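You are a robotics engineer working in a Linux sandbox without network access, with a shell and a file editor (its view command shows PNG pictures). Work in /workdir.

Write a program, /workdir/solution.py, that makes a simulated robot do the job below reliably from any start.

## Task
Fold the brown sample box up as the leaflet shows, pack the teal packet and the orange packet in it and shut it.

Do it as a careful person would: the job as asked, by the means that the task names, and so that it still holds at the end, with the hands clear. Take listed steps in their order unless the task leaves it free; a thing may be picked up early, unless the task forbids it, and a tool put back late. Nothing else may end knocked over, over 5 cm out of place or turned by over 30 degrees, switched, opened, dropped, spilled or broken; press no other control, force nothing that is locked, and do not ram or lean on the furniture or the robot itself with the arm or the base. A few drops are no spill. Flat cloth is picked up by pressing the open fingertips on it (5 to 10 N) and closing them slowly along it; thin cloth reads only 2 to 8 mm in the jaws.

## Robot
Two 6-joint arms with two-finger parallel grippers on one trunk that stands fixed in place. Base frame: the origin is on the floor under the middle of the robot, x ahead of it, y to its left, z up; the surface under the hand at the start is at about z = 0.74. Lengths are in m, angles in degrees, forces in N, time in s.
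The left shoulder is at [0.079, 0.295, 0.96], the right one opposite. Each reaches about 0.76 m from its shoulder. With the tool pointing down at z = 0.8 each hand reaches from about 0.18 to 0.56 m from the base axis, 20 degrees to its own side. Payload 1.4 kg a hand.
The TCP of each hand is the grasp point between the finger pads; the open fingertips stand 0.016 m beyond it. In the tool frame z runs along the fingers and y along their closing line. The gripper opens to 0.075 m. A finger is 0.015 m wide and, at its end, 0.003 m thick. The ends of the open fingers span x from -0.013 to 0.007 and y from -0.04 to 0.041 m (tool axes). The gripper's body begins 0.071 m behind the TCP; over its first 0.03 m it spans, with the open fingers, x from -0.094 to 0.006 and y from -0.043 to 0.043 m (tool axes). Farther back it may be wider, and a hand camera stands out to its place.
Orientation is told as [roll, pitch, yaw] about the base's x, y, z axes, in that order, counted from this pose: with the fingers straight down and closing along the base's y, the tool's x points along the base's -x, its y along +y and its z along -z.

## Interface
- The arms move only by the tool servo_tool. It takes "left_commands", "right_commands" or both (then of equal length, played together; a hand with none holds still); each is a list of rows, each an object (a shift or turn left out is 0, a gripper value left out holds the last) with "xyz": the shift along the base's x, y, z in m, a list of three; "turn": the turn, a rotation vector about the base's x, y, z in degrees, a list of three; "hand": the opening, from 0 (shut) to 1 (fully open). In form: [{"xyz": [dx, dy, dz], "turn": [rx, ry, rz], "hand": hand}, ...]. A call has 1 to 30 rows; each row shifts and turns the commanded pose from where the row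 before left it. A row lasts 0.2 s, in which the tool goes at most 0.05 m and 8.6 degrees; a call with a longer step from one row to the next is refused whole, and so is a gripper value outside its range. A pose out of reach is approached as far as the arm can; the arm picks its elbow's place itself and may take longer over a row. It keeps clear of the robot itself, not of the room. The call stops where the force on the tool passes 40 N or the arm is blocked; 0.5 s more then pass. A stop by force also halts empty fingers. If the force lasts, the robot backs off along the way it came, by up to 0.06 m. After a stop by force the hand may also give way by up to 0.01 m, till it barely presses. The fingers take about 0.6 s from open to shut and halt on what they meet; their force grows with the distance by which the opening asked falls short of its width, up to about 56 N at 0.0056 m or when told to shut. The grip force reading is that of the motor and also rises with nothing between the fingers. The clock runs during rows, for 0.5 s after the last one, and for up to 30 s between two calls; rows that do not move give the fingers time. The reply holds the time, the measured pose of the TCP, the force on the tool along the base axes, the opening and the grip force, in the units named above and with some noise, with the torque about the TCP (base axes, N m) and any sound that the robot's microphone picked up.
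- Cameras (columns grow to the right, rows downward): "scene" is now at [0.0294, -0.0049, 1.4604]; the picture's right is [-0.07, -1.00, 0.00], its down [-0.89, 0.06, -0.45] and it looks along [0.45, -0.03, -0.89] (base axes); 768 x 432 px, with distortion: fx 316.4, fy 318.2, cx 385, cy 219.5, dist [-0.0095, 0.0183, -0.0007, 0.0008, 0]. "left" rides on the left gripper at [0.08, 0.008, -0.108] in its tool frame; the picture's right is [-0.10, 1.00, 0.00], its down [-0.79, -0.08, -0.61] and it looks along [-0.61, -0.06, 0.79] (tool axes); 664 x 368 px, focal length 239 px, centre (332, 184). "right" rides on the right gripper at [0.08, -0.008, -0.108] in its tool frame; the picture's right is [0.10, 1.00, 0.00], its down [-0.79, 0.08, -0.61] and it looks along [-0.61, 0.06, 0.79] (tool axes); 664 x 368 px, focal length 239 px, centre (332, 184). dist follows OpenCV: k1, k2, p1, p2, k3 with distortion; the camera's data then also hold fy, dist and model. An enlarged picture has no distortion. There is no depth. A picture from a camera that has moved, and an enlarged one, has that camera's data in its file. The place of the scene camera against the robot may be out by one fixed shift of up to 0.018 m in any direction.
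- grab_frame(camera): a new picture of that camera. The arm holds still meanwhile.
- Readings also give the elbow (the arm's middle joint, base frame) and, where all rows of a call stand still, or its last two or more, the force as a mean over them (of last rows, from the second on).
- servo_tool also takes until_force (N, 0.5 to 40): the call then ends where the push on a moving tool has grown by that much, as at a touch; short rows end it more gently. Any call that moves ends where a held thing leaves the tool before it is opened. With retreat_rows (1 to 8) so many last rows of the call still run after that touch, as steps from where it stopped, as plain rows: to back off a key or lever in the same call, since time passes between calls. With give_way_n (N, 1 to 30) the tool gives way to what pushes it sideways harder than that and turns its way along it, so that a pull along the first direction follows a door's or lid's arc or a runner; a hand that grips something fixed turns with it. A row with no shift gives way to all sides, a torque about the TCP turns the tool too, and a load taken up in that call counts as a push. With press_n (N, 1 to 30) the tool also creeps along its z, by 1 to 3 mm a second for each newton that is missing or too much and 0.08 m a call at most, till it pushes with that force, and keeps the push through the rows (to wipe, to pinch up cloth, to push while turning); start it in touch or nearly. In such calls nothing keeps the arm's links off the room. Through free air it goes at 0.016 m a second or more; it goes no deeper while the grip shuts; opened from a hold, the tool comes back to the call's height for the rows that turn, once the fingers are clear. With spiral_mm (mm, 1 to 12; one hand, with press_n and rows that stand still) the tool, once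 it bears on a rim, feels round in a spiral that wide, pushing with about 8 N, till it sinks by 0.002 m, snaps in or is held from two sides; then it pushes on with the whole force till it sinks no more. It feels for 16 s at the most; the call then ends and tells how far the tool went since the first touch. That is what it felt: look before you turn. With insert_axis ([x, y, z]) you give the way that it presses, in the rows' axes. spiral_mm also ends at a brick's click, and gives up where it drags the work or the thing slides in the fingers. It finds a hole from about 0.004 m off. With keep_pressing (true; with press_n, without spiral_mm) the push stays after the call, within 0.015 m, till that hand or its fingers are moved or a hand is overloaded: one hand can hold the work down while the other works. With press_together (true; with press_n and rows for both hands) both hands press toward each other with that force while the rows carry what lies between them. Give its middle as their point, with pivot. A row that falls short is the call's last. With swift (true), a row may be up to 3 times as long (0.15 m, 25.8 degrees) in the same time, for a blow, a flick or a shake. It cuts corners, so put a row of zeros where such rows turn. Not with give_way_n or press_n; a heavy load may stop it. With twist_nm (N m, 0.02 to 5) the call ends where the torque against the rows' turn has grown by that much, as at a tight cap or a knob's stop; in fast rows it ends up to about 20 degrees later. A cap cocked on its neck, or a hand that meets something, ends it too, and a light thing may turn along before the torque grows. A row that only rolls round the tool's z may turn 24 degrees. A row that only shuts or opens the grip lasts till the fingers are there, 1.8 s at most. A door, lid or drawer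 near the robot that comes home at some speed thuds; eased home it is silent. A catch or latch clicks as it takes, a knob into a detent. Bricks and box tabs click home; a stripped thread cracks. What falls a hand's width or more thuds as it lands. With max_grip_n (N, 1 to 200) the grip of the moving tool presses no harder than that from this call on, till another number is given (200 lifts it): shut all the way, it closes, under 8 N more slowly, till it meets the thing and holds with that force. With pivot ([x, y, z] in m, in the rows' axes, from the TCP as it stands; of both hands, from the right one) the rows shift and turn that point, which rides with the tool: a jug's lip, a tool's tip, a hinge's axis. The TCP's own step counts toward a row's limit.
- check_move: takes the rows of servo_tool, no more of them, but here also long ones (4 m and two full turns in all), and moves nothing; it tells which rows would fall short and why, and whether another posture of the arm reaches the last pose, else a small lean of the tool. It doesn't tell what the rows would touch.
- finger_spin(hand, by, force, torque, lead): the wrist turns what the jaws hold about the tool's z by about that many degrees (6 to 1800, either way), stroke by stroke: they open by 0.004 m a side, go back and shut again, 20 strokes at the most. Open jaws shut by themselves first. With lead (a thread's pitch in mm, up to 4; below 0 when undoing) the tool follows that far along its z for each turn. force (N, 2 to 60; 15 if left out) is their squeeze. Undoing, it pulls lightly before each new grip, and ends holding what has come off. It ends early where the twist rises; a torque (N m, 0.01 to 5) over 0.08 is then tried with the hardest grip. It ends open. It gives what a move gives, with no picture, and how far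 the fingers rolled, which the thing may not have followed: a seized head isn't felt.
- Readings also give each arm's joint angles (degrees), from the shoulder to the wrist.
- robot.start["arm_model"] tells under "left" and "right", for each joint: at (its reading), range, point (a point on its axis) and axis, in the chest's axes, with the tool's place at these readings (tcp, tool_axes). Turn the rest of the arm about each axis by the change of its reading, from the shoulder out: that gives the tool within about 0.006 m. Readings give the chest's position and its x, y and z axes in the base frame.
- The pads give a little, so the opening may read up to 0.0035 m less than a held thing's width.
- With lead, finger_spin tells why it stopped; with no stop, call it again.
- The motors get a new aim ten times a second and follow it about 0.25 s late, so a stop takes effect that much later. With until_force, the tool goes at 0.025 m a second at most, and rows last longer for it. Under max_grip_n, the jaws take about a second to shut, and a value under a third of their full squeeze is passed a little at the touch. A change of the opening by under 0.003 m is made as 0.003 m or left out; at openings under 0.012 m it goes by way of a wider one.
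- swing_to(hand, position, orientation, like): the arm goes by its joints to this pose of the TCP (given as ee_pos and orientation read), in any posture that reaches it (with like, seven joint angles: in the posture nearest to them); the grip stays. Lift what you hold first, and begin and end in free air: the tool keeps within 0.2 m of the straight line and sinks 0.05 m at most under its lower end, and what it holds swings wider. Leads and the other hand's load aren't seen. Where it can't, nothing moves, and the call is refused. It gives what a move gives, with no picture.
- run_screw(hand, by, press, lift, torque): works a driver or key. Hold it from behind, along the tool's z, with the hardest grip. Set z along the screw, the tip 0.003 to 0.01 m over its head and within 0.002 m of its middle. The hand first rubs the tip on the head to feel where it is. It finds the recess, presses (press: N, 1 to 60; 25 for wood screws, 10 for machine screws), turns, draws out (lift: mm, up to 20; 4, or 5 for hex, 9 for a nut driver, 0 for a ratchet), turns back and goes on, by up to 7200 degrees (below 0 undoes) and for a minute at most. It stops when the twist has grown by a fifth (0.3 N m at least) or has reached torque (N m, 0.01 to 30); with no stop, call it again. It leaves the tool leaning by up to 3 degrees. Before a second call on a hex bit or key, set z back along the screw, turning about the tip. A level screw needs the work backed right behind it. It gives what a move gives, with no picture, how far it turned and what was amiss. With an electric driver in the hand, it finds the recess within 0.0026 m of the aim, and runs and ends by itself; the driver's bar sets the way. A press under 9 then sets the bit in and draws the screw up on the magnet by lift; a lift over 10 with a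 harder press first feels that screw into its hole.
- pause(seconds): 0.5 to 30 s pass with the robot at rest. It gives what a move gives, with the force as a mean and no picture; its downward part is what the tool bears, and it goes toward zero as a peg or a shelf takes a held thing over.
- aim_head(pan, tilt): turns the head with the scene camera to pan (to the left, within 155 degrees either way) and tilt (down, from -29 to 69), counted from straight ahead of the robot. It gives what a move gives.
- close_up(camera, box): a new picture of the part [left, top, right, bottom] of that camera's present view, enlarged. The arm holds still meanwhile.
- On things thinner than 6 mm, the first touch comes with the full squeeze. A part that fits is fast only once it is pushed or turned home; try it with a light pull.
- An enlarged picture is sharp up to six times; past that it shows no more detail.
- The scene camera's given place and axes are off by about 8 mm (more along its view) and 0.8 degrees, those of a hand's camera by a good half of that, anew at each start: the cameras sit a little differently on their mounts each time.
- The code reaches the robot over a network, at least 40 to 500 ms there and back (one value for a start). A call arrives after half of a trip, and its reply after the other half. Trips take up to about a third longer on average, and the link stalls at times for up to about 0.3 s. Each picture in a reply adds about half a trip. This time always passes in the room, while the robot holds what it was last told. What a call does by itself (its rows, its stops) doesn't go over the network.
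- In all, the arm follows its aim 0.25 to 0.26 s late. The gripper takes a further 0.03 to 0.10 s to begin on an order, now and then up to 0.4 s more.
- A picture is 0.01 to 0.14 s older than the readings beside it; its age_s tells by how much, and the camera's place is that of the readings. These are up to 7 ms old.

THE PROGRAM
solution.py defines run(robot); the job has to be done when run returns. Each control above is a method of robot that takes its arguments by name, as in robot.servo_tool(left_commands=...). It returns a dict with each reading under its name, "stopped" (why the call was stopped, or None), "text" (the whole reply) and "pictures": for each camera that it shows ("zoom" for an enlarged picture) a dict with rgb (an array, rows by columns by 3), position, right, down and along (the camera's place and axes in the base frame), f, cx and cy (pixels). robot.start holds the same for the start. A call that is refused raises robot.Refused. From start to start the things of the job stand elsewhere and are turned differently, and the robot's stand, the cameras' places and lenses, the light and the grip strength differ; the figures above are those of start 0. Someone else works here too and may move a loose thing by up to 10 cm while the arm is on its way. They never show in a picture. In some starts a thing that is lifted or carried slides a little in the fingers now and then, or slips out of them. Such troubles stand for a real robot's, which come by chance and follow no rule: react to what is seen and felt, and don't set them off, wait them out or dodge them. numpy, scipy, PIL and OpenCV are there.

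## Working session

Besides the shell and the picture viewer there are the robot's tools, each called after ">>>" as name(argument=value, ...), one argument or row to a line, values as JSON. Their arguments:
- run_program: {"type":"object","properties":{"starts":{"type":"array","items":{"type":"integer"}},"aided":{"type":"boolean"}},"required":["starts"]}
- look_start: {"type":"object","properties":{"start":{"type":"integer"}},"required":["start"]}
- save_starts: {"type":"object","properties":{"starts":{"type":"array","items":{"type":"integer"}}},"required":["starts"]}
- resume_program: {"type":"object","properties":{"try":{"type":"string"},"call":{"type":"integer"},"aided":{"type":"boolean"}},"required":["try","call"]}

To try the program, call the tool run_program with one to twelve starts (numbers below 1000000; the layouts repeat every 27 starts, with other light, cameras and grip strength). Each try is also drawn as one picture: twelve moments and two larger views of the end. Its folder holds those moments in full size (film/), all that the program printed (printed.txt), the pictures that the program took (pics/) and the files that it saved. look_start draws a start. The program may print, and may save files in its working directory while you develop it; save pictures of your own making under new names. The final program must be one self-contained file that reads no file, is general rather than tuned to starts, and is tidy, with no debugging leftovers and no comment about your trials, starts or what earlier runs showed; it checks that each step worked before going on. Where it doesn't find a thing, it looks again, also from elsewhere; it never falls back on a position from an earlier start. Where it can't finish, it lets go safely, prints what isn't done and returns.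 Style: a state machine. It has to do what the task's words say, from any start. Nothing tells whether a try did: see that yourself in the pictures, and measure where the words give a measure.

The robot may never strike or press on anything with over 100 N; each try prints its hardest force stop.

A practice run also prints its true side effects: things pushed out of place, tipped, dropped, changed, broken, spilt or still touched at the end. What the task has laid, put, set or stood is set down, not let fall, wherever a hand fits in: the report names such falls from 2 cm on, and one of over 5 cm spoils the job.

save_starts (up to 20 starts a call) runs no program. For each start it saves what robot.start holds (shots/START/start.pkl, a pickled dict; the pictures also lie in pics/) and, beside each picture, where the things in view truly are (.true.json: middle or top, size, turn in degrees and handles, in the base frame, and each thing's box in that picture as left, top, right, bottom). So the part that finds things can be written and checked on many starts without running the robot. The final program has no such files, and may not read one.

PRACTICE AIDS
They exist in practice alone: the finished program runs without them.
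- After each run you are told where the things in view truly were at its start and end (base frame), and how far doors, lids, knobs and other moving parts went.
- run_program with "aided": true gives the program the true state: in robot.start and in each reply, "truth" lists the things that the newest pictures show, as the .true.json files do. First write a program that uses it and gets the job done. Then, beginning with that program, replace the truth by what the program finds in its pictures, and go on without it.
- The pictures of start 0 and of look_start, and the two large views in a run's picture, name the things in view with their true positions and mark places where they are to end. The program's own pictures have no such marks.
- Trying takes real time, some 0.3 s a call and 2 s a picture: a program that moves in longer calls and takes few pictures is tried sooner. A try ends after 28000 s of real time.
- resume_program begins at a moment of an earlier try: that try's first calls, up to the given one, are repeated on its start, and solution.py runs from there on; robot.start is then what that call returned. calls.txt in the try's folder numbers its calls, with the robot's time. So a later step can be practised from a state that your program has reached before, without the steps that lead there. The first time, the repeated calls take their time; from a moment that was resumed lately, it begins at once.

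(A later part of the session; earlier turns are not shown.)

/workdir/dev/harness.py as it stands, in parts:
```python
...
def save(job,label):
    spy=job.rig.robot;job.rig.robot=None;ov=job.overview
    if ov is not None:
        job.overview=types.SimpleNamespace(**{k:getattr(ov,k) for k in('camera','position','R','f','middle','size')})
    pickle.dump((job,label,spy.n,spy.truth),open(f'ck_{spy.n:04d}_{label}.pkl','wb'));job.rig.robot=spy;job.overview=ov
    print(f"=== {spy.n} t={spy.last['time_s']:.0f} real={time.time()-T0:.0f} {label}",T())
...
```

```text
truly, at the start (base frame, m): brown sample box middle [0.487, -0.067, 0.741], turned 58.0 degrees; teal packet middle [0.31, 0.184, 0.749], turned 74.0 degrees; brown sample box inside top [0.485, -0.066, 0.743], turned 58.0 degrees; orange packet middle [0.458, 0.167, 0.749], turned -11.0 degrees; blue shorts middle [0.444, 0.531, 0.773], its own corners (two of the hem, then the upper outer ends) [[0.398, 0.541, 0.741], [0.407, 0.412, 0.741], [0.512, 0.412, 0.746], [0.537, 0.561, 0.742]], the middle of its top edge [0.464, 0.455, 0.741], 18% lying open; spool of white cord middle [0.4, 0.26, 0.763], turned 180.0 degrees; brown sample box left side middle [0.437, -0.148, 0.741], turned to -0.0 degrees (shut 90.0, open 0.0); brown sample box left front ear middle [0.511, -0.194, 0.741], turned to -0.0 degrees (shut 90.0, open 0.0); brown sample box left back ear middle [0.364, -0.104, 0.741], turned to 0.0 degrees (shut 90.0, open 0.0)
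truly, at the end (base frame, m): brown sample box middle [0.374, -0.064, 0.741], turned -151.0 degrees; blue shorts middle [0.444, 0.531, 0.773], its own corners (two of the hem, then the upper outer ends) [[0.398, 0.541, 0.741], [0.407, 0.412, 0.741], [0.512, 0.412, 0.746], [0.537, 0.561, 0.742]], the middle of its top edge [0.464, 0.455, 0.741], 18% lying open; spool of white cord middle [0.4, 0.26, 0.763], turned 180.0 degrees
truly, parts that move: brown sample box left side turns from 90 (shut) to 0 (open) degrees: -0 at the start, -0 to 151.2 on the way, 90.5 at the end; brown sample box left front ear turns from 90 (shut) to 0 (open) degrees: -0 at the start, -39.7 to 157.1 on the way, 89.6 at the end; brown sample box left back ear turns from 90 (shut) to 0 (open) degrees: 0 at the start, -40.2 to 154.6 on the way, 90 at the end; brown sample box right side turns from 90 (shut) to 0 (open) degrees: -0 at the start, -0 to 142.6 on the way, 91.4 at the end; brown sample box right front ear turns from 90 (shut) to 0 (open) degrees: -0 at the start, -12.9 to 150.6 on the way, 89.6 at the end; brown sample box right back ear turns from 90 (shut) to 0 (open) degrees: 0 at the start, -13.2 to 152.8 on the way, 89.6 at the end; brown sample box front wall turns from 90 (shut) to 0 (open) degrees: -0 at the start, -0 to 90.7 on the way, 89.5 at the end; brown sample box back wall turns from 90 (shut) to 0 (open) degrees: -0 at the start, -0.8 to 90.5 on the way, 87.5 at the end
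lock_front: the tabs did not click home

start 161: the program ran to its end; ended at 1393 s after 555 calls; force stops 0; side effects: none; picture: runs/099_start161/film.png
truly, at the start (base frame, m): brown sample box middle [0.472, -0.08, 0.741], turned 84.0 degrees; teal packet middle [0.3, 0.198, 0.749], turned 8.0 degrees; brown sample box inside top [0.471, -0.08, 0.743], turned 84.0 degrees; orange packet middle [0.539, 0.164, 0.749], turned -137.0 degrees; spool of white cord middle [0.45, 0.31, 0.763], turned 180.0 degrees; brown sample box right back ear middle [0.398, 0.024, 0.741], turned to 0.0 degrees (shut 90.0, open 0.0); brown sample box right lid wing middle [0.313, 0.022, 0.741], turned to 0.0 degrees (shut 90.0, open 0.0); brown sample box right side middle [0.483, 0.015, 0.741], turned to -0.0 degrees (shut 90.0, open 0.0); brown sample box lid middle [0.307, -0.062, 0.741], turned to -0.0 degrees (shut 90.0, open 0.0); brown sample box back wall middle [0.387, -0.071, 0.741], turned to -0.0 degrees (shut 90.0, open 0.0); brown sample box lid flap middle [0.232, -0.054, 0.741], turned to 0.0 degrees (shut 90.0, open 0.0); brown sample box right front ear middle [0.569, 0.005, 0.741], turned to -0.0 degrees (shut 90.0, open 0.0); brown sample box left lid wing middle [0.295, -0.146, 0.741], turned to 0.0 degrees (shut 90.0, open 0.0); brown sample box front wall middle [0.557, -0.089, 0.741], turned to -0.0 degrees (shut 90.0, open 0.0); brown sample box left back ear middle [0.377, -0.166, 0.741], turned to 0.0 degrees (shut 90.0, open 0.0); brown sample box wall top middle [0.585, -0.092, 0.741], turned to -0.0 degrees (shut 90.0, open 0.0)
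truly, at the end (base frame, m): brown sample box middle [0.398, -0.525, 0.048], turned -39.0 degrees; teal packet middle [0.3, 0.198, 0.749], turned 8.0 degrees; brown sample box inside top [0.397, -0.526, 0.046], turned -39.0 degrees; orange packet middle [0.539, 0.164, 0.749], turned -137.0 degrees; blue shorts middle [0.494, 0.58, 0.773], its own corners (two of the hem, then the upper outer ends) [[0.449, 0.591, 0.741], [0.457, 0.462, 0.741], [0.562, 0.462, 0.746], [0.587, 0.611, 0.742]], the middle of its top edge [0.514, 0.505, 0.741], 18% lying open; spool of white cord middle [0.45, 0.31, 0.763], turned 180.0 degrees
truly, parts that move: brown sample box right back ear turns from 90 (shut) to 0 (open) degrees: 0 at the start, -14.2 to 8.9 on the way, -0.1 at the end; brown sample box right lid wing turns from 90 (shut) to 0 (open) degrees: 0 at the start, 0 to 0.4 on the way, 0.4 at the end; brown sample box right side turns from 90 (shut) to 0 (open) degrees: -0 at the start, -0 to 143.1 on the way, 85.4 at the end; brown sample box lid turns from 90 (shut) to 0 (open) degrees: -0 at the start, -2.3 to 7 on the way, -2.3 at the end; brown sample box back wall turns from 90 (shut) to 0 (open) degrees: -0 at the start, -2.3 to 2.4 on the way, -2.3 at the end; brown sample box lid flap turns from 90 (shut) to 0 (open) degrees: 0 at the start, 0 to 0 on the way, 0 at the end; brown sample box right front ear turns from 90 (shut) to 0 (open) degrees: -0 at the start, -13.9 to 1.2 on the way, -1.2 at the end; brown sample box left lid wing turns from 90 (shut) to 0 (open) degrees: 0 at the start, 0 to 0.3 on the way, 0.3 at the end
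turn_ear: the carton does not look as it should
recover: the carton does not look as it should
recover: the carton does not look as it should
recover: the carton does not look as it should
recover: the carton does not look as it should
recover: the carton does not look as it should
recover: the carton does not look as it should
recover: the carton does not look as it should
recover: the carton does not look as it should
recover: the carton does not look as it should
recover: the carton does not look as it should
recover: the carton does not look as it should
recover: the carton does not look as it should
recover: the carton does not look as it should
recover: the carton does not look as it should
recover: the carton does not look as it should
recover: the carton does not look as it should
recover: the carton does not look as it should
recover: the carton does not look as it should
recover: the carton does not look as it should
recover: the carton does not look as it should
recover: the carton does not look as it should
recover: the carton does not look as it should
recover: the carton does not look as it should
recover: the carton does not look as it should
recover: the carton does not look as it should
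recover: the carton does not look as it should
recover: the carton does not look as it should
recover: the carton does not look as it should
recover: the carton does not look as it should
recover: the carton does not look as it should
Not done: turn ear, raise front, lock front, raise back, raise wing, square wing, bend flap, bend lid, pack, shut, press home
```

View /workdir/runs/099_start161/film.png

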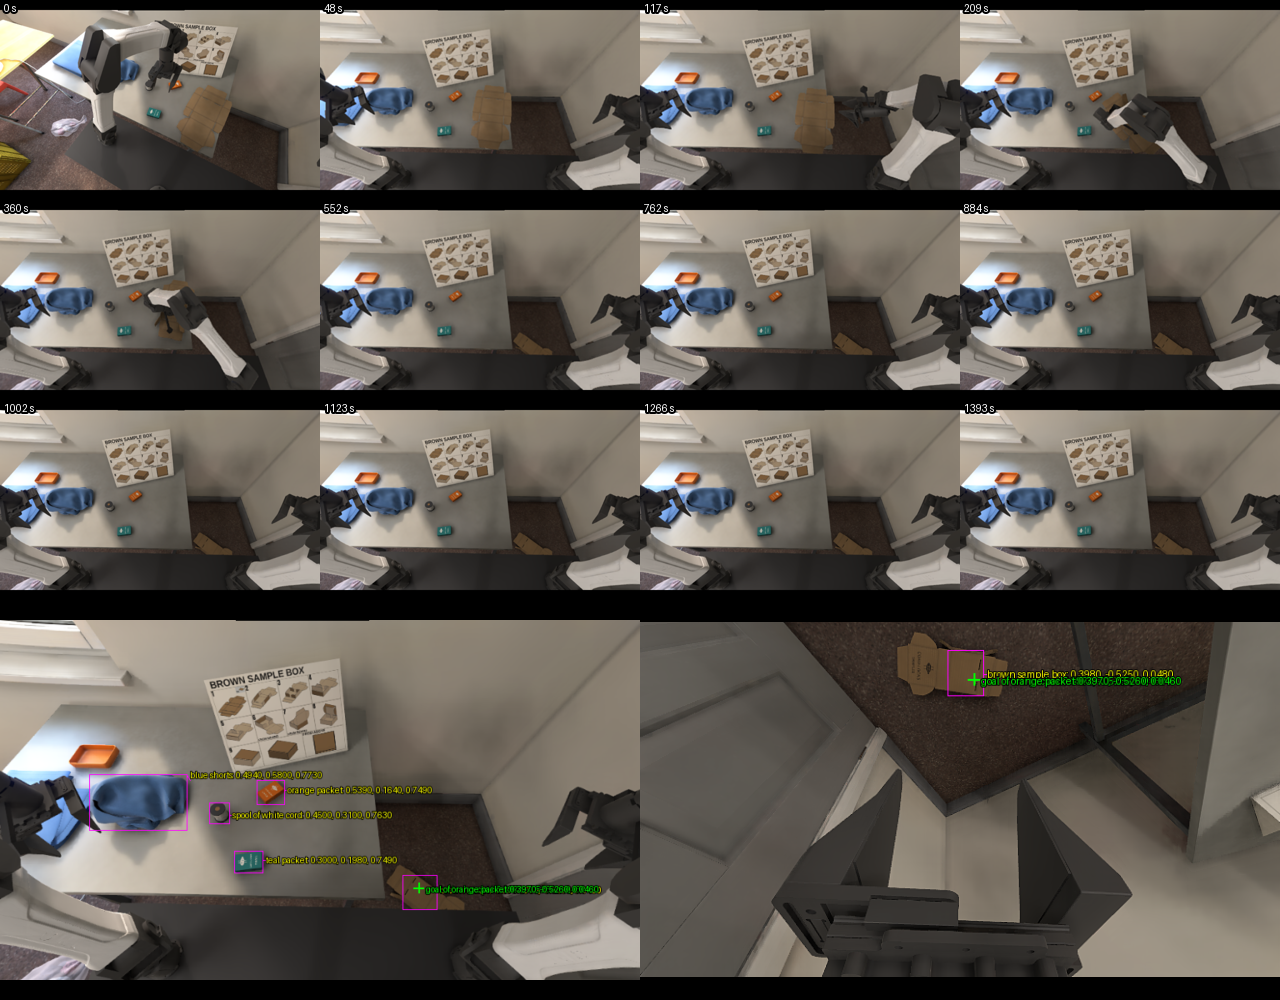

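```bash
cd /workdir; wc -l src/*.py; ls dev; cat dev/build.py; ls runs/099_start161/pics | grep png | head -150 | tr '\n' ' '
```

```text
   117 src/a_head.py
   249 src/b_arm.py
   153 src/c_model.py
   278 src/d_vision.py
   176 src/e_find.py
   310 src/f_rig.py
   180 src/g_plan.py
   350 src/h_work.py
   834 src/i_job.py
  2647 total
body.py
build.py
dry.py
dv.py
e1.py
e2.py
e3.py
e4.py
e5.py
e6.py
e7.py
e8.py
e9.py
ed.py
endmont.py
gapfit.py
gp.py
harness.py
lay.py
layouts.pkl
lib.py
mk.sh
mkstock.py
off.py
packmont.py
q.py
rect.py
s1.py
stock
t1.py
t2.py
t3.py
tr.py
v4.py
vo.py
vt.py
x.py
x2.py
x_block.py
x_close.py
#!/usr/bin/env python3
"""build.py [final] [truth] [ck=FILE] [goto=STATE] [stop=STATE] [x=EXTRA.py]"""
import sys,glob,base64,zlib
a=dict((x.split('=')+[True])[:2] for x in sys.argv[1:])
s=''.join(open(f).read() for f in sorted(glob.glob('/workdir/src/*.py')))
if 'final' not in a:
    r=[]
    for c in a['ck'].split(',') if 'ck' in a else []:
        d,n=c.split('/');d=glob.glob(f'/workdir/runs/{d}*')[0];f=glob.glob(f'{d}/ck_{int(n):04d}*')[-1]
        t=[float(l.split()[1]) for l in open(d+'/calls.txt') if l.split()[0]==n][0];print(f,t)
        r.append((t,base64.b64encode(zlib.compress(open(f,'rb').read())).decode()))
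    s+=f"\nMAXT={a.get('maxt',3)}\nRESUME={r!r}\nGOTO={a.get('goto')!r}\nSTOP={a.get('stop')!r}\n"+open('/workdir/dev/harness.py').read()
    if 'x' in a: s+='\n'+open(a['x']).read()
compile(s,'solution.py','exec');open('/workdir/solution.py','w').write(s)
000_left.png 000_right.png 000_scene.png 004_scene.png 005_zoom.png 006_zoom.png 007_zoom.png 010_left.png 012_left.png 015_left.png 018_left.png 020_left.png 023_left.png 025_left.png 028_left.png 031_left.png 037_right.png 040_right.png 042_right.png 045_right.png 047_right.png 050_right.png 052_right.png 055_right.png 057_right.png 060_zoom.png 061_scene.png 062_zoom.png 073_zoom.png 074_left.png 075_right.png 079_zoom.png 080_left.png 081_right.png 097_zoom.png 098_left.png 099_right.png 103_zoom.png 104_left.png 105_right.png 115_zoom.png 116_left.png 117_right.png 121_zoom.png 122_left.png 123_right.png 144_zoom.png 145_left.png 146_right.png 149_zoom.png 150_left.png 151_right.png 160_zoom.png 161_left.png 162_right.png 166_zoom.png 167_left.png 168_right.png 179_zoom.png 180_left.png 181_right.png 184_zoom.png 185_left.png 186_right.png 204_zoom.png 205_left.png 206_right.png 209_zoom.png 210_left.png 211_right.png 231_zoom.png 232_left.png 233_right.png 236_zoom.png 237_left.png 238_right.png 257_zoom.png 258_left.png 259_right.png 264_scene.png 265_zoom.png 268_zoom.png 269_left.png 270_right.png 276_scene.png 277_zoom.png 280_zoom.png 281_left.png 282_right.png 288_scene.png 289_zoom.png 292_zoom.png 293_left.png 294_right.png 299_scene.png 300_zoom.png 303_zoom.png 304_left.png 305_right.png 310_scene.png 311_zoom.png 314_zoom.png 315_left.png 316_right.png 321_scene.png 322_zoom.png 325_zoom.png 326_left.png 327_right.png 332_scene.png 333_zoom.png 336_zoom.png 337_left.png 338_right.png 343_scene.png 344_zoom.png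 347_zoom.png 348_left.png 349_right.png 354_scene.png 355_zoom.png 358_zoom.png 359_left.png 360_right.png 365_scene.png 366_zoom.png 369_zoom.png 370_left.png 371_right.png 376_scene.png 377_zoom.png 380_zoom.png 381_left.png 382_right.png 387_scene.png 388_zoom.png 391_zoom.png 392_left.png 393_right.png 398_scene.png 399_zoom.png 402_zoom.png 403_left.png 404_right.png 409_scene.png 410_zoom.png 413_zoom.png 414_left.png 415_right.png 420_scene.png 
```

```bash
cd /workdir && cat > dev/zm.py <<'EOF'
"""zm.py RUNDIR lo hi [kind] [w] -> /tmp/zm.png"""
import glob, os, sys
from PIL import Image, ImageDraw
d=glob.glob('runs/'+sys.argv[1]+'*')[0]; lo,hi=int(sys.argv[2]),int(sys.argv[3]); kind=sys.argv[4] if len(sys.argv)>4 else 'zoom'
w=int(sys.argv[5]) if len(sys.argv)>5 else 400
ims=[]
for p in sorted(glob.glob(f'{d}/pics/*.png'), key=lambda p:(int(os.path.basename(p).split('_')[0]),p)):
    n=int(os.path.basename(p).split('_')[0])
    if lo<=n<=hi and any(k in os.path.basename(p) for k in kind.split(',')):
        im=Image.open(p).convert('RGB'); im=im.resize((w,int(im.height*w/im.width)))
        ImageDraw.Draw(im).text((4,4),os.path.basename(p),fill=(255,255,0)); ims.append(im)
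h=max(i.height for i in ims); c=1600//w
M=Image.new('RGB',(c*w,((len(ims)+c-1)//c)*h))
for i,im in enumerate(ims): M.paste(im,((i%c)*w,(i//c)*h))
M.save('/tmp/zm.png')
EOF
python3 dev/zm.py 099_start161 60 268
```

```text
(no output)
```

View /tmp/zm.png

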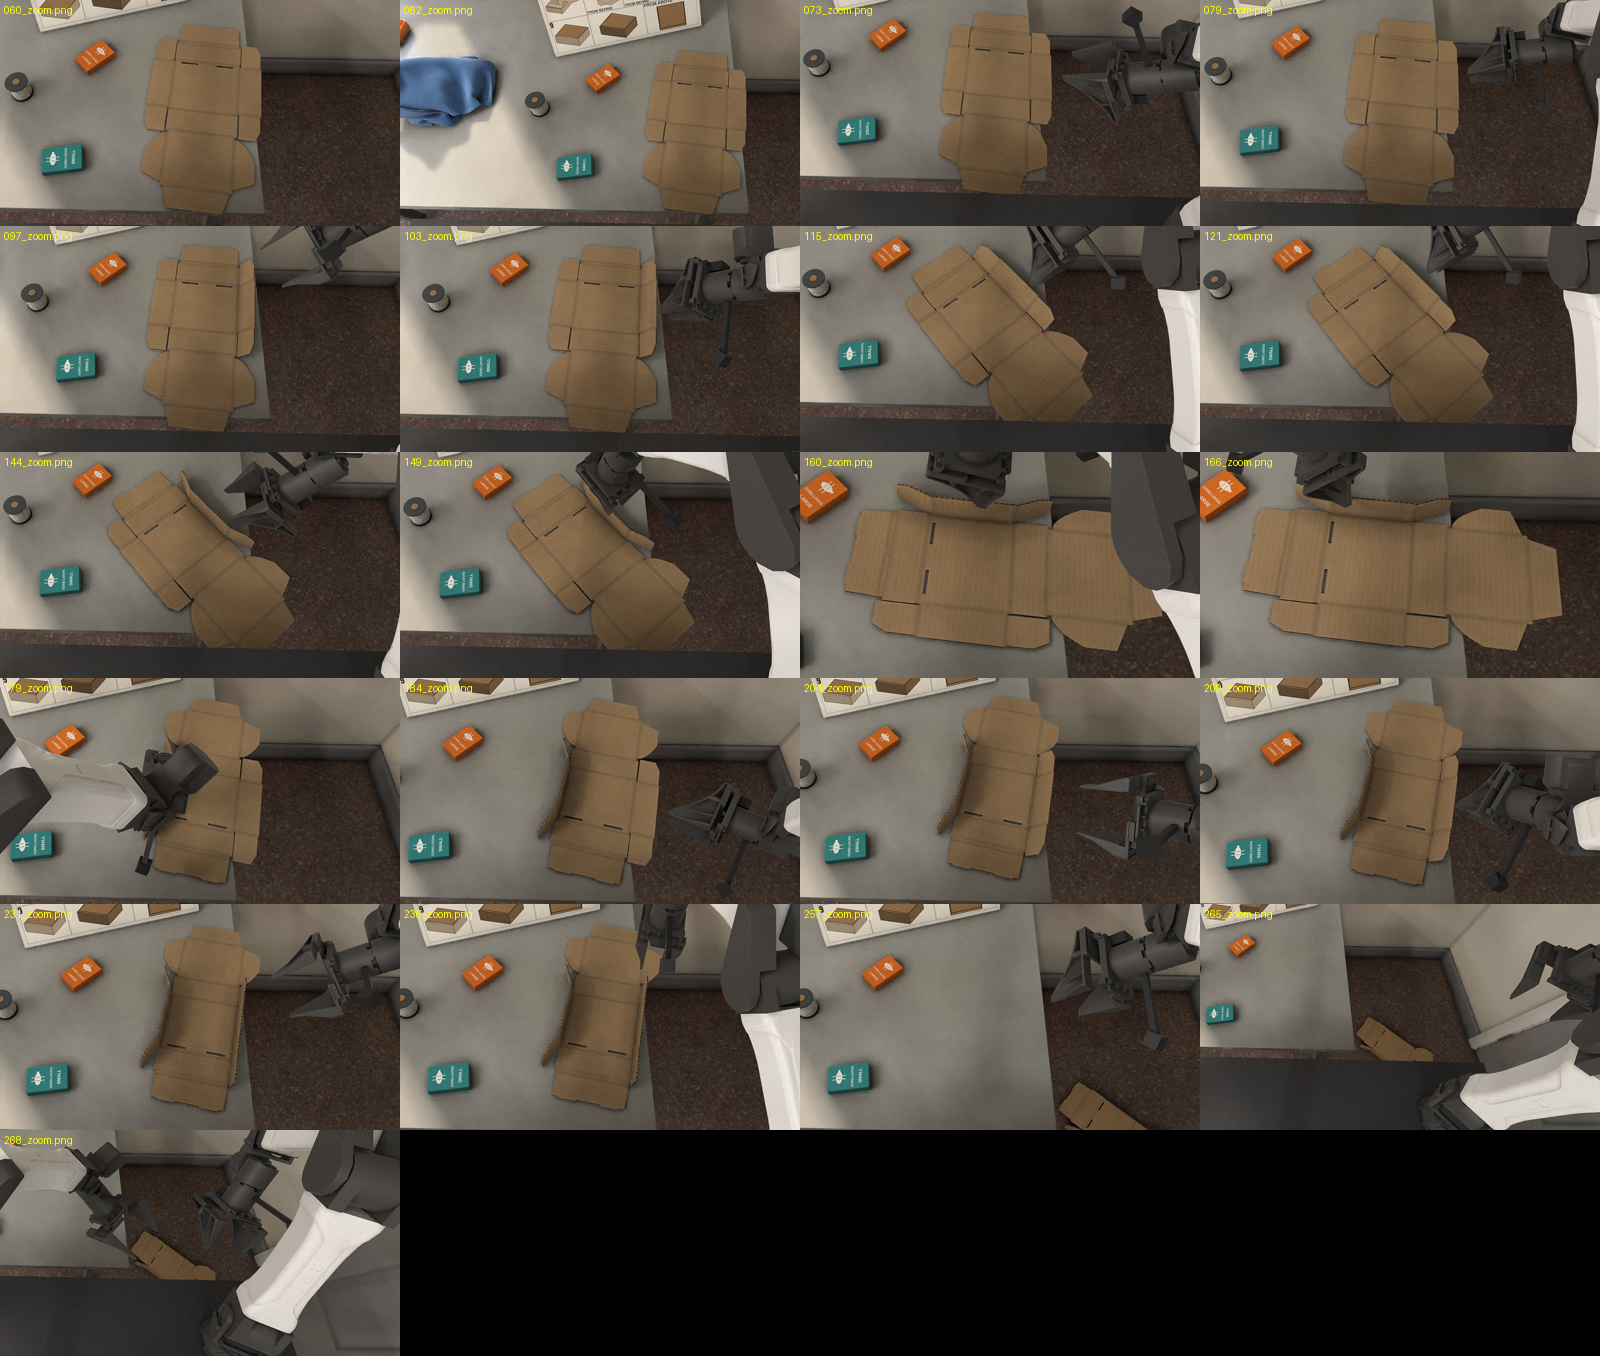

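```bash
cd /workdir && cat src/a_head.py src/h_work.py
```

```text
"""Folds the brown sample box as its leaflet shows, packs the teal and the orange packet in it and shuts it.

The carton is a model of hinged panels that is fitted to the cameras' pictures before and after each step.
Job is the state machine: decide picks the first of the leaflet's steps that the measured carton still lacks,
and any trouble leads to recover, which frees the hands and looks afresh. Lengths are in metres, but places
on the blank are in millimetres; angles are in degrees.
"""
import itertools
import math
import re
from collections import Counter
from contextlib import suppress

import cv2
import numpy as np
from scipy.optimize import least_squares
from scipy.spatial import ConvexHull, cKDTree
from scipy.spatial.distance import cdist
from scipy.spatial.transform import Rotation

ACROSS, ALONG, UP = np.eye(3)
TABLE = 0.74
MM = 0.001


class Trouble(Exception):
    """A step did not go as planned."""


class Shortfall(Trouble):
    """An arm has gone only as far as it reaches."""


# ---------------------------------------------------------------- geometry

def unit(v):
    v = np.asarray(v, float)
    return v / np.linalg.norm(v)


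def capped(v, most):
    return v * min(1.0, most / (np.linalg.norm(v) + 1e-9))


def twist(vector):
    return cv2.Rodrigues(np.array(vector, float))[0]


def twist_of(R):
    return Rotation.from_matrix(R).as_rotvec()


def turn(axis, degrees):
    return twist(unit(axis) * np.radians(degrees))


def heading(v):
    return np.degrees(np.arctan2(v[1], v[0]))


def toward(degrees):
    return turn(UP, degrees)[:, 0]


def wrap(degrees):
    return (degrees + 180.0) % 360.0 - 180.0


def axes(z, y):
    """Tool axes with the fingers along z, closing as nearly along y as can be."""
    z = unit(z)
    y = unit(y - z * (z @ np.asarray(y, float)))
    return np.column_stack([np.cross(y, z), y, z])


def steps(start, end, size):
    """Even steps of at most that size, with both ends."""
    return np.linspace(start, end, 1 + max(1, math.ceil(np.abs(np.subtract(end, start)).max() / size)))


class Pose:
    """A place with axes, or the rigid motion that leads there."""

    def __init__(self, p=(0, 0, 0), R=np.eye(3)):
        self.p, self.R = np.array(p, float), np.array(R, float)

    @classmethod
    def about(cls, point, axis, degrees):
        R = turn(axis, degrees)
        return cls(point - R @ point, R)

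    def __call__(self, points):
        return np.asarray(points) @ self.R.T + self.p

    def __matmul__(self, other):
        return Pose(self(other.p), self.R @ other.R)

    def __add__(self, shift):
        return Pose(self.p + shift, self.R)

    def inverse(self):
        return Pose(-self.p @ self.R, self.R.T)

    def back(self, distance):
        return self + -distance * self.R[:, 2]

    def apart(self, other):
        """Distance (m) and angle (degrees) to another pose."""
        cosine = ((self.R * other.R).sum() - 1) / 2
        return np.linalg.norm(self.p - other.p), math.degrees(math.acos(min(1.0, max(-1.0, cosine))))

    def line_to(self, other, size=8 * MM):
        """Poses along the straight way to another, without this one."""
        distance, angle = self.apart(other)
        spin = twist_of(other.R @ self.R.T)
        return [Pose(self.p + (other.p - self.p) * t, twist(spin * t) @ self.R)
                for t in steps(0, 1, 1 / max(distance / size, angle / 4, 1))[1:]]


# ---------------------------------------------------------------- skills

CAMERA_IN_TOOL = np.array([0.08, 0.0, -0.108])
SIGHT_IN_TOOL = unit([-0.3, 0.0, 0.95])
PARKED = {side: np.array([45.0 * side, 10, 95, 74, 0, 5 * side]) for side in (1, -1)}
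LEAN_ON = 8 * MM
PRESS_ON = 14 * MM
BEAR_DOWN = 26 * MM
FIRM = 24
GENTLY = 0.12
SLIP = 1.1
CRAMPED = 0.3
RECOGNISED = 0.27
TABLE_TOP = [[x, y, TABLE] for x in (0.22, 0.75) for y in (-0.15, 0.42)]
LID_PARTS = carried_by("back")
SPRUNG_OPEN, SHUT = {"back": 46, "lid": 39, "flap": 56}, {"back": 88, "lid": 88, "flap": 90}
SQUARE_FIRST = [0, -15, 15, -30, 30, -45, 45]
KEPT_SHARE = [0, 15, 60], [0.5, 0.565, 0.6]


class Bench:
    """What is known of the table and the things on it, and the skills that work with them."""

    def __init__(self, robot):
        self.rig = Rig(robot)
        self.left, self.right = self.rig.arms
        self.rng = np.random.default_rng(0)
        self.carton = None
        self.corner = (0.0, -1.0)
        self.things = np.zeros((0, 3))
        self.packets = {}
        self.packed = {}
        self.held = {}
        self.load = None
        self.unsure = {}
        self.overview = None

    @property
    def locked(self):
        """Whether both tabs of the front wall have been heard to click home."""
        return self.rig.clicks >= 2

    def surroundings(self, arm=None, but=None):
        """All but the carton and the packet named; the other arm counts if this one is given."""
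        clouds = [pose(PACKET_DOTS) for colour, pose in self.packets.items() if colour != but]
        found = Obstacles(self.corner, self.things).plus(*clouds)
        other = self.rig.other(arm)
        return found.beside(other, [other.joints], other.width) if arm else found

    def obstacles(self, arm):
        return self.surroundings(arm).plus(self.carton.dots())

    def travel(self, arm, goal, opening=None, obstacles=None):
        """Go through free air to a pose or to joints."""
        arm.drifted(np.zeros(6))
        joints = arm.joints_for(goal) if isinstance(goal, Pose) else goal
        if spare(joints) < 0:
            raise Trouble(f"the {arm.name} arm cannot reach there")
        opening = arm.opening if opening is None else opening
        path = route(arm, joints, obstacles or self.obstacles(arm), max(opening, arm.opening))
        self.rig.drive({arm: path}, openings={arm: opening})

    def park(self, arm):
        self.travel(arm, PARKED[arm.side], WIDE)

    def reset_aims(self):
        """Bring the raised arms to their parking places by the robot's own move, after which its aims are known."""
        for arm in self.rig.arms:
            self.rig.swing(arm, PARKED[arm.side])

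    def lookouts(self, arm, target, obstacles, gap, count, far=0.27):
        """Joints from which the hand's camera has the target in plain sight."""
        found = []
        for _ in range(200 * count):
            R = axes(turn(toward(self.rng.uniform(0, 360)), self.rng.uniform(0, 60)) @ -UP,
                     toward(self.rng.uniform(0, 360)))
            ahead = SIGHT_IN_TOOL * self.rng.uniform(0.18, far) + CAMERA_IN_TOOL
            joints = arm.joints_for(Pose(target - R @ ahead, R))
            if spare(joints) > 6 and (R @ SIGHT_IN_TOOL)[2] < -0.55 and obstacles.gap(arm, joints, WIDE) > gap:
                found.append(joints)
                if len(found) == count:
                    break
        return found

    def stand_by(self, arm):
        """Take the hand to its own side of the carton, where its camera looks at it."""
        middle = self.carton.at(0, 0, 25)
        options = self.lookouts(arm, middle, self.obstacles(arm), 0.03, 60, far=0.33)

        def cost(joints):
            beside = (arm.side * (hand_skin(arm.pose_of(joints), WIDE) - middle)[:, 1]).min()
            return 3000 * max(0.0, 0.12 - beside) + np.abs(joints - arm.wanted).max()

        if options:
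            self.travel(arm, min(options, key=cost), WIDE)
        else:
            self.park(arm)

    def close_view(self, points):
        """An enlarged picture of these points from the scene camera."""
        pixels = self.overview.project(points)[0]
        middle, size = (pixels.max(0) + pixels.min(0)) / 2, self.overview.size
        half = min(max(((np.ptp(pixels, axis=0) + 30) / size).max(), 0.2), 1.0) * size / 2
        middle = np.clip(middle, half, size - half)
        return self.rig.view("scene", [*(middle - half), *(middle + half)])

    def look(self, **doubt):
        """Measure the carton anew, and with it how far the hands are off and where nearby packets lie."""
        views = [self.close_view(self.carton.corners())] + [self.rig.view(arm.name) for arm in self.rig.arms]
        fit = self.measure(views, doubt)
        if fit.match < RECOGNISED:
            raise Trouble("the carton does not look as it should")
        self.carton, self.unsure = fit.carton, {}
        for arm, drift in zip(self.rig.arms, fit.drifts[1:]):
            arm.drifted(drift)
        self.packets = {colour: find_packet(views[0], colour) or pose for colour, pose in self.packets.items()}

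    def measure(self, views, doubt):
        """The best fit of the carton, which may have tipped onto its back wall or off it unless it is held."""
        if any(self.held.values()) and self.carton.tilt > 5:
            return measured(self.carton, views, {"shift": 0.012, "turn": 5, **doubt})
        creeping = {name: 1.2 for name in (("back", "lid") if self.locked else SIDES) if self.carton.angles[name] > 20}
        guesses = [self.carton] if self.held else self.postures()
        return max((measured(guess, views, {**creeping, **doubt} if guess.tilt < 5 else {**doubt, "back": 0})
                    for guess in guesses), key=lambda fit: fit.evidence)

    def postures(self):
        """The ways in which the carton can rest by itself."""
        if self.carton.angles["back"] > 70:
            return [self.carton.laid().bent(angles) for angles in (SHUT if self.carton.gape > 16 else {}, SPRUNG_OPEN)]
        return [self.carton.resting(tipped) for tipped in {False, self.carton.angles["back"] > 20}]

    def confirm(self, **doubt):
        """A last look from close by; returns the small motion by which the carton lies off where it was thought."""
        expected = self.carton
        self.look(**doubt)
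        distance, angle = self.carton.pose.apart(expected.pose)
        if distance > 0.025 or angle > 12:
            raise Trouble("the carton has moved")
        return self.carton.laid().pose @ expected.laid().pose.inverse()

    def search(self, near):
        """Views in which to seek a thing that was last known there: from the head, then from the hands."""
        for arm in self.rig.arms:
            self.park(arm)
        yield self.close_view([near + 0.17 * toward(way) for way in range(0, 360, 90)])
        yield self.close_view(TABLE_TOP)
        for spot in [near, self.carton.at(0, 0), *(self.carton.at(*170 * toward(way)) for way in range(0, 360, 60))]:
            for arm in self.rig.arms:
                for joints in self.lookouts(arm, spot, self.obstacles(arm), 0.03, 1, far=0.35):
                    self.travel(arm, joints)
                    yield self.rig.view(arm.name)
                    self.park(arm)

    def make_way(self, arm, postures, swept=NOTHING):
        """Take the other hand, if it is idle, out of the way of these postures and of what they move."""
        other = self.rig.other(arm)
        zones = (Obstacles(self.corner).beside(arm, postures, AJAR), 0.05), (Obstacles(self.corner, swept), ROOMY)
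        if other not in self.held and any(zone.gap(other, other.joints, other.width) < room for zone, room in zones):
            self.park(other)

    def take(self, pinch, plan):
        """Close the fingers on the panel, after a last look; returns the plan fitted to where the carton lies."""
        arm = pinch.arm
        self.make_way(arm, pinch.sweep(self.carton, plan), np.vstack([carton.dots() for carton in through(plan, 15)]))
        self.travel(arm, pinch.entry(self.carton, plan[0]).back(RUN_UP), AJAR)
        motion = self.confirm(**{pinch.name: 3})
        plan = [carton.moved(motion) for carton in plan]
        pose = pinch.entry(self.carton, plan[0])
        if min(spare(arm.joints_for(pose.back(way))) for way in (0, RUN_UP)) < -0.5:
            raise Trouble(f"the {pinch.name} has moved out of reach")
        self.rig.follow(arm, [pose.back(RUN_UP)])
        self.rig.settle(arm, 2 * MM)
        self.rig.follow(arm, [pose])
        self.rig.settle(arm)
        self.held[arm] = pinch
        if not self.rig.hold(arm, 200, PINCHED, 2 * MM):
            self.unsure = {pinch.name: 30}
            raise Trouble(f"the {arm.name} fingers did not close on the {pinch.name}")
        self.carton = plan[0]
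        return plan

    def grasp(self, options, plan):
        """Take the pinch, out of these, that best leads the carton through the plan."""
        rated = best_pinch(options, plan, self.surroundings(), self.carton)
        return self.take(feasible(rated, f"pinch the {options[0].name}"), plan)

    def lead(self, arm, *cartons, press=LEAN_ON, pace=0.6):
        """Bring the carton by the pinched panel through these states, leaning on the table."""
        states = through([self.carton, *cartons], 8)
        poses = [self.held[arm].on(carton) + -press * UP for carton in states]
        try:
            self.rig.follow(arm, poses, pace)
        except Trouble:
            self.carton = states[np.argmin([np.dot(pose.apart(arm.pose), [500, 1]) for pose in poses])]
            raise
        self.carton = states[-1]

    def let_go(self, *arms, opening=AJAR):
        for arm in arms:
            if arm in self.held:
                if self.held.pop(arm):
                    self.rig.grip(arm, opening)
                self.withdraw(arm, -arm.goal.R[:, 2] * RUN_UP)

    def withdraw(self, arm, shift):
        """Move the tool that way from where it is, bending aside where the arm does not reach."""
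        here = Pose(arm.pose.p, arm.goal.R)
        ends = [Pose(here.p + shift + aside * 0.4 * np.linalg.norm(shift) * way, turn(way, aside * angle) @ here.R)
                for aside in (0, 0.5, 1) for angle in (0, 15) for way in BALL if way @ shift > -MM]
        end, _ = easiest(ends, lambda pose, _: spare(arm.joints_for(pose)), 3.0)
        self.rig.follow(arm, [end or here])

    def overbend(self, arm, plan, most, dwell, press=LEAN_ON):
        """Hold the pinched panel well past its place, as far as there is room, so that it springs back to there."""
        pinch, last = self.held[arm], plan[-1]
        for angle in np.arange(last.angles[pinch.name], most + 1, 2):
            if best_pinch([pinch], [plan[-1], last.bent({pinch.name: angle})], self.surroundings(arm))[1] < 0.05:
                break
            last = last.bent({pinch.name: angle})
        self.unsure = dict.fromkeys(carried_by(pinch.name), 40)
        self.lead(arm, *plan[1:], last, press=press)
        if dwell:
            self.rig.wait(dwell)
        rest = last.angles[pinch.name] * np.interp(dwell, *KEPT_SHARE)
        self.lead(arm, last.bent({pinch.name: rest + 11}), press=press)
        self.lead(arm, self.carton.laid(), press=0)
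        self.let_go(arm)
        self.carton = self.carton.bent({pinch.name: rest})
        self.stand_by(arm)
        self.look(**dict.fromkeys(carried_by(pinch.name), 8))

    def wall_pinches(self, arm, name):
        """Pinches on a side wall that keep above the packets, and above the table where the wall leans far out."""
        out = 29 if self.packed or self.carton.angles[name] < 45 else 23
        return pinches(arm, name, [out], [0, -25, 25], SQUARE_FIRST)

    def carry(self, goal, suits=lambda carton: False):
        """Bring the carton by a side wall to that place, or to one that suits, with as many grips as it takes."""
        walls = [self.wall_pinches(arm, name) for arm in (self.right, self.left) for name in SIDES
                 if self.carton.angles[name] > 30]
        for _ in range(6):
            ways = [(options, between(self.carton, Carton(goal.pose, self.carton.angles), share))
                    for share in (1.0, 0.7, 0.4, 0.2) for options in walls]
            way, score = easiest(ways, lambda way, _: best_pinch(*way, self.surroundings(), self.carton, 0.6)[1], 0.6)
            if score < FEASIBLE:
                spots = [(x, y, 19.5 if self.packed else 1.5) for x in (0, -30, 30) for y in (0, -25, 25)]
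                self.drag(self.rig.arms, spots, capped((goal.pose.p - self.carton.pose.p) * [1, 1, 0], 0.07))
            else:
                arm = way[0][0].arm
                self.lead(arm, *self.grasp(*way)[1:], press=2 * MM)
                self.let_go(arm)
                self.look()
            distance, angle = self.carton.pose.apart(goal.pose)
            if distance < 0.025 and angle < 8 or suits(self.carton):
                return
        raise Trouble("the carton could not be brought into place")

    def room(self, cartons):
        """A rating of how far the carton, in each of these states, keeps from the other things."""
        swept = np.vstack([carton.dots()[::3] for carton in cartons])
        return cKDTree(self.surroundings().points).query(swept, distance_upper_bound=0.05)[0].min() / ROOMY

    def best_place(self, rate, yaws):
        """The nearest place on the table where the carton is rated well even if it lies a little askew."""
        def rating(place, floor):
            score = (place.dots().mean(0)[:2] - self.corner - 0.02).min() / 0.02
            if score > floor:
                score = min(score, self.room(between(self.carton, place, size=15)[1:]))
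            for askew in (-3, 3):
                if score > max(floor, 0.0):
                    score = min(score, rate(place.moved(Pose.about(place.pose.p, UP, askew))))
            return score

        yaws = [yaw for yaw in yaws if abs(yaw + 140 - wrap(self.carton.yaw + 140)) < 172]
        stations = itertools.product((0.38, 0.42, 0.46), self.corner[1] + steps(0.08, 0.28, 0.041), yaws)
        places = sorted((Carton.lying(*place, self.carton.angles) for place in stations),
                        key=lambda place: np.dot(place.pose.apart(self.carton.pose), [500, 1]))
        return easiest(places, rating, 0.8)

    def arrange(self, rate, yaws=range(-210, -59, 15)):
        """Bring the carton to where the next step is rated well enough; tells whether it lies so now."""
        for wanted in (0.65, 0.4, FEASIBLE):
            here = rate(self.carton)
            if here >= wanted:
                return True
            place, score = self.best_place(rate, yaws)
            if score > max(here + 0.1, FEASIBLE):
                self.carry(place, lambda carton: rate(carton) >= wanted)
        return rate(self.carton) >= FEASIBLE

    def prepare(self, ways, **where):
        """Arrange the carton for one of the ways, each some pinches and what gives their plan, and take hold.

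        Returns the arm and the plan.
        """
        def rate(options, plan, carton):
            score = best_pinch(options, plan, self.surroundings(), carton, 0.9)[1]
            return min(score, max(CRAMPED, self.room(plan[1:]))) if score > CRAMPED else score

        def best(carton):
            return easiest(ways, lambda way, _: rate(way[0], way[1](carton), carton), 0.9)

        self.arrange(lambda carton: best(carton)[1], **where)
        options, plan_for = feasible(best(self.carton), f"pinch the {ways[0][0][0].name}")
        return options[0].arm, self.grasp(options, plan_for(self.carton))

    def team_up(self, team, **where):
        """Arrange the carton for the two strokes that team picks on it, and return them."""
        self.arrange(lambda carton: team(carton)[1], **where)
        return feasible(team(self.carton), "bring both hands to the carton")

    def begin(self, stroke, frame, swept=NOTHING):
        """Bring the hand to the start of a stroke."""
        self.make_way(stroke.arm, stroke.sweep(frame), swept)
        self.travel(stroke.arm, *stroke.on(frame)[0])
        self.held[stroke.arm] = None

    def pin(self, stroke, frame, press=PRESS_ON):
        """From the start of a pin's stroke, press on the thing."""
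        arm, (pose, _) = stroke.arm, stroke.on(frame)[0]
        self.rig.follow(arm, [pose])
        self.rig.settle(arm, 2 * MM)
        self.press_down(arm, press)

    def press_down(self, arm, depth):
        """Aim fingertips that hover over a thing so far under its top, or less where the arm is stiff."""
        self.rig.follow(arm, [arm.goal + -(HOVER * MM + min(depth, arm.depth_for(FIRM))) * UP], GENTLY)

    def slide(self, arms, frame, spots, shift, around, own=NOTHING, press=PRESS_ON):
        """Push a thing, with its own points, along the table under the fingertips of an arm, which is returned."""
        ends = [(frame + way, around.plus(own + way)) for way in (0 * shift, shift)]
        rated = easiest(pins(arms, spots, (0, 15, 28, 42, 55)),
                        lambda pin, floor: min(pin.rate(*end, floor) for end in ends))
        stroke = feasible(rated, "slide a thing that has to be moved")
        self.begin(stroke, frame, np.vstack([own + part * shift for part in (0.5, 1)]))
        self.pin(stroke, frame, press)
        self.rig.follow(stroke.arm, [stroke.arm.goal + SLIP * shift], 0.3)
        self.let_go(stroke.arm)
        return stroke.arm

    def drag(self, arms, spots, shift):
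        """Slide the carton under fingertips on one of these spots (mm) of its base."""
        before = self.carton
        arm = self.slide(arms, before.pose, spots, shift, self.surroundings(), before.dots())
        self.carton = before.moved(Pose(0.85 * shift))
        self.stand_by(arm)
        self.look()
```

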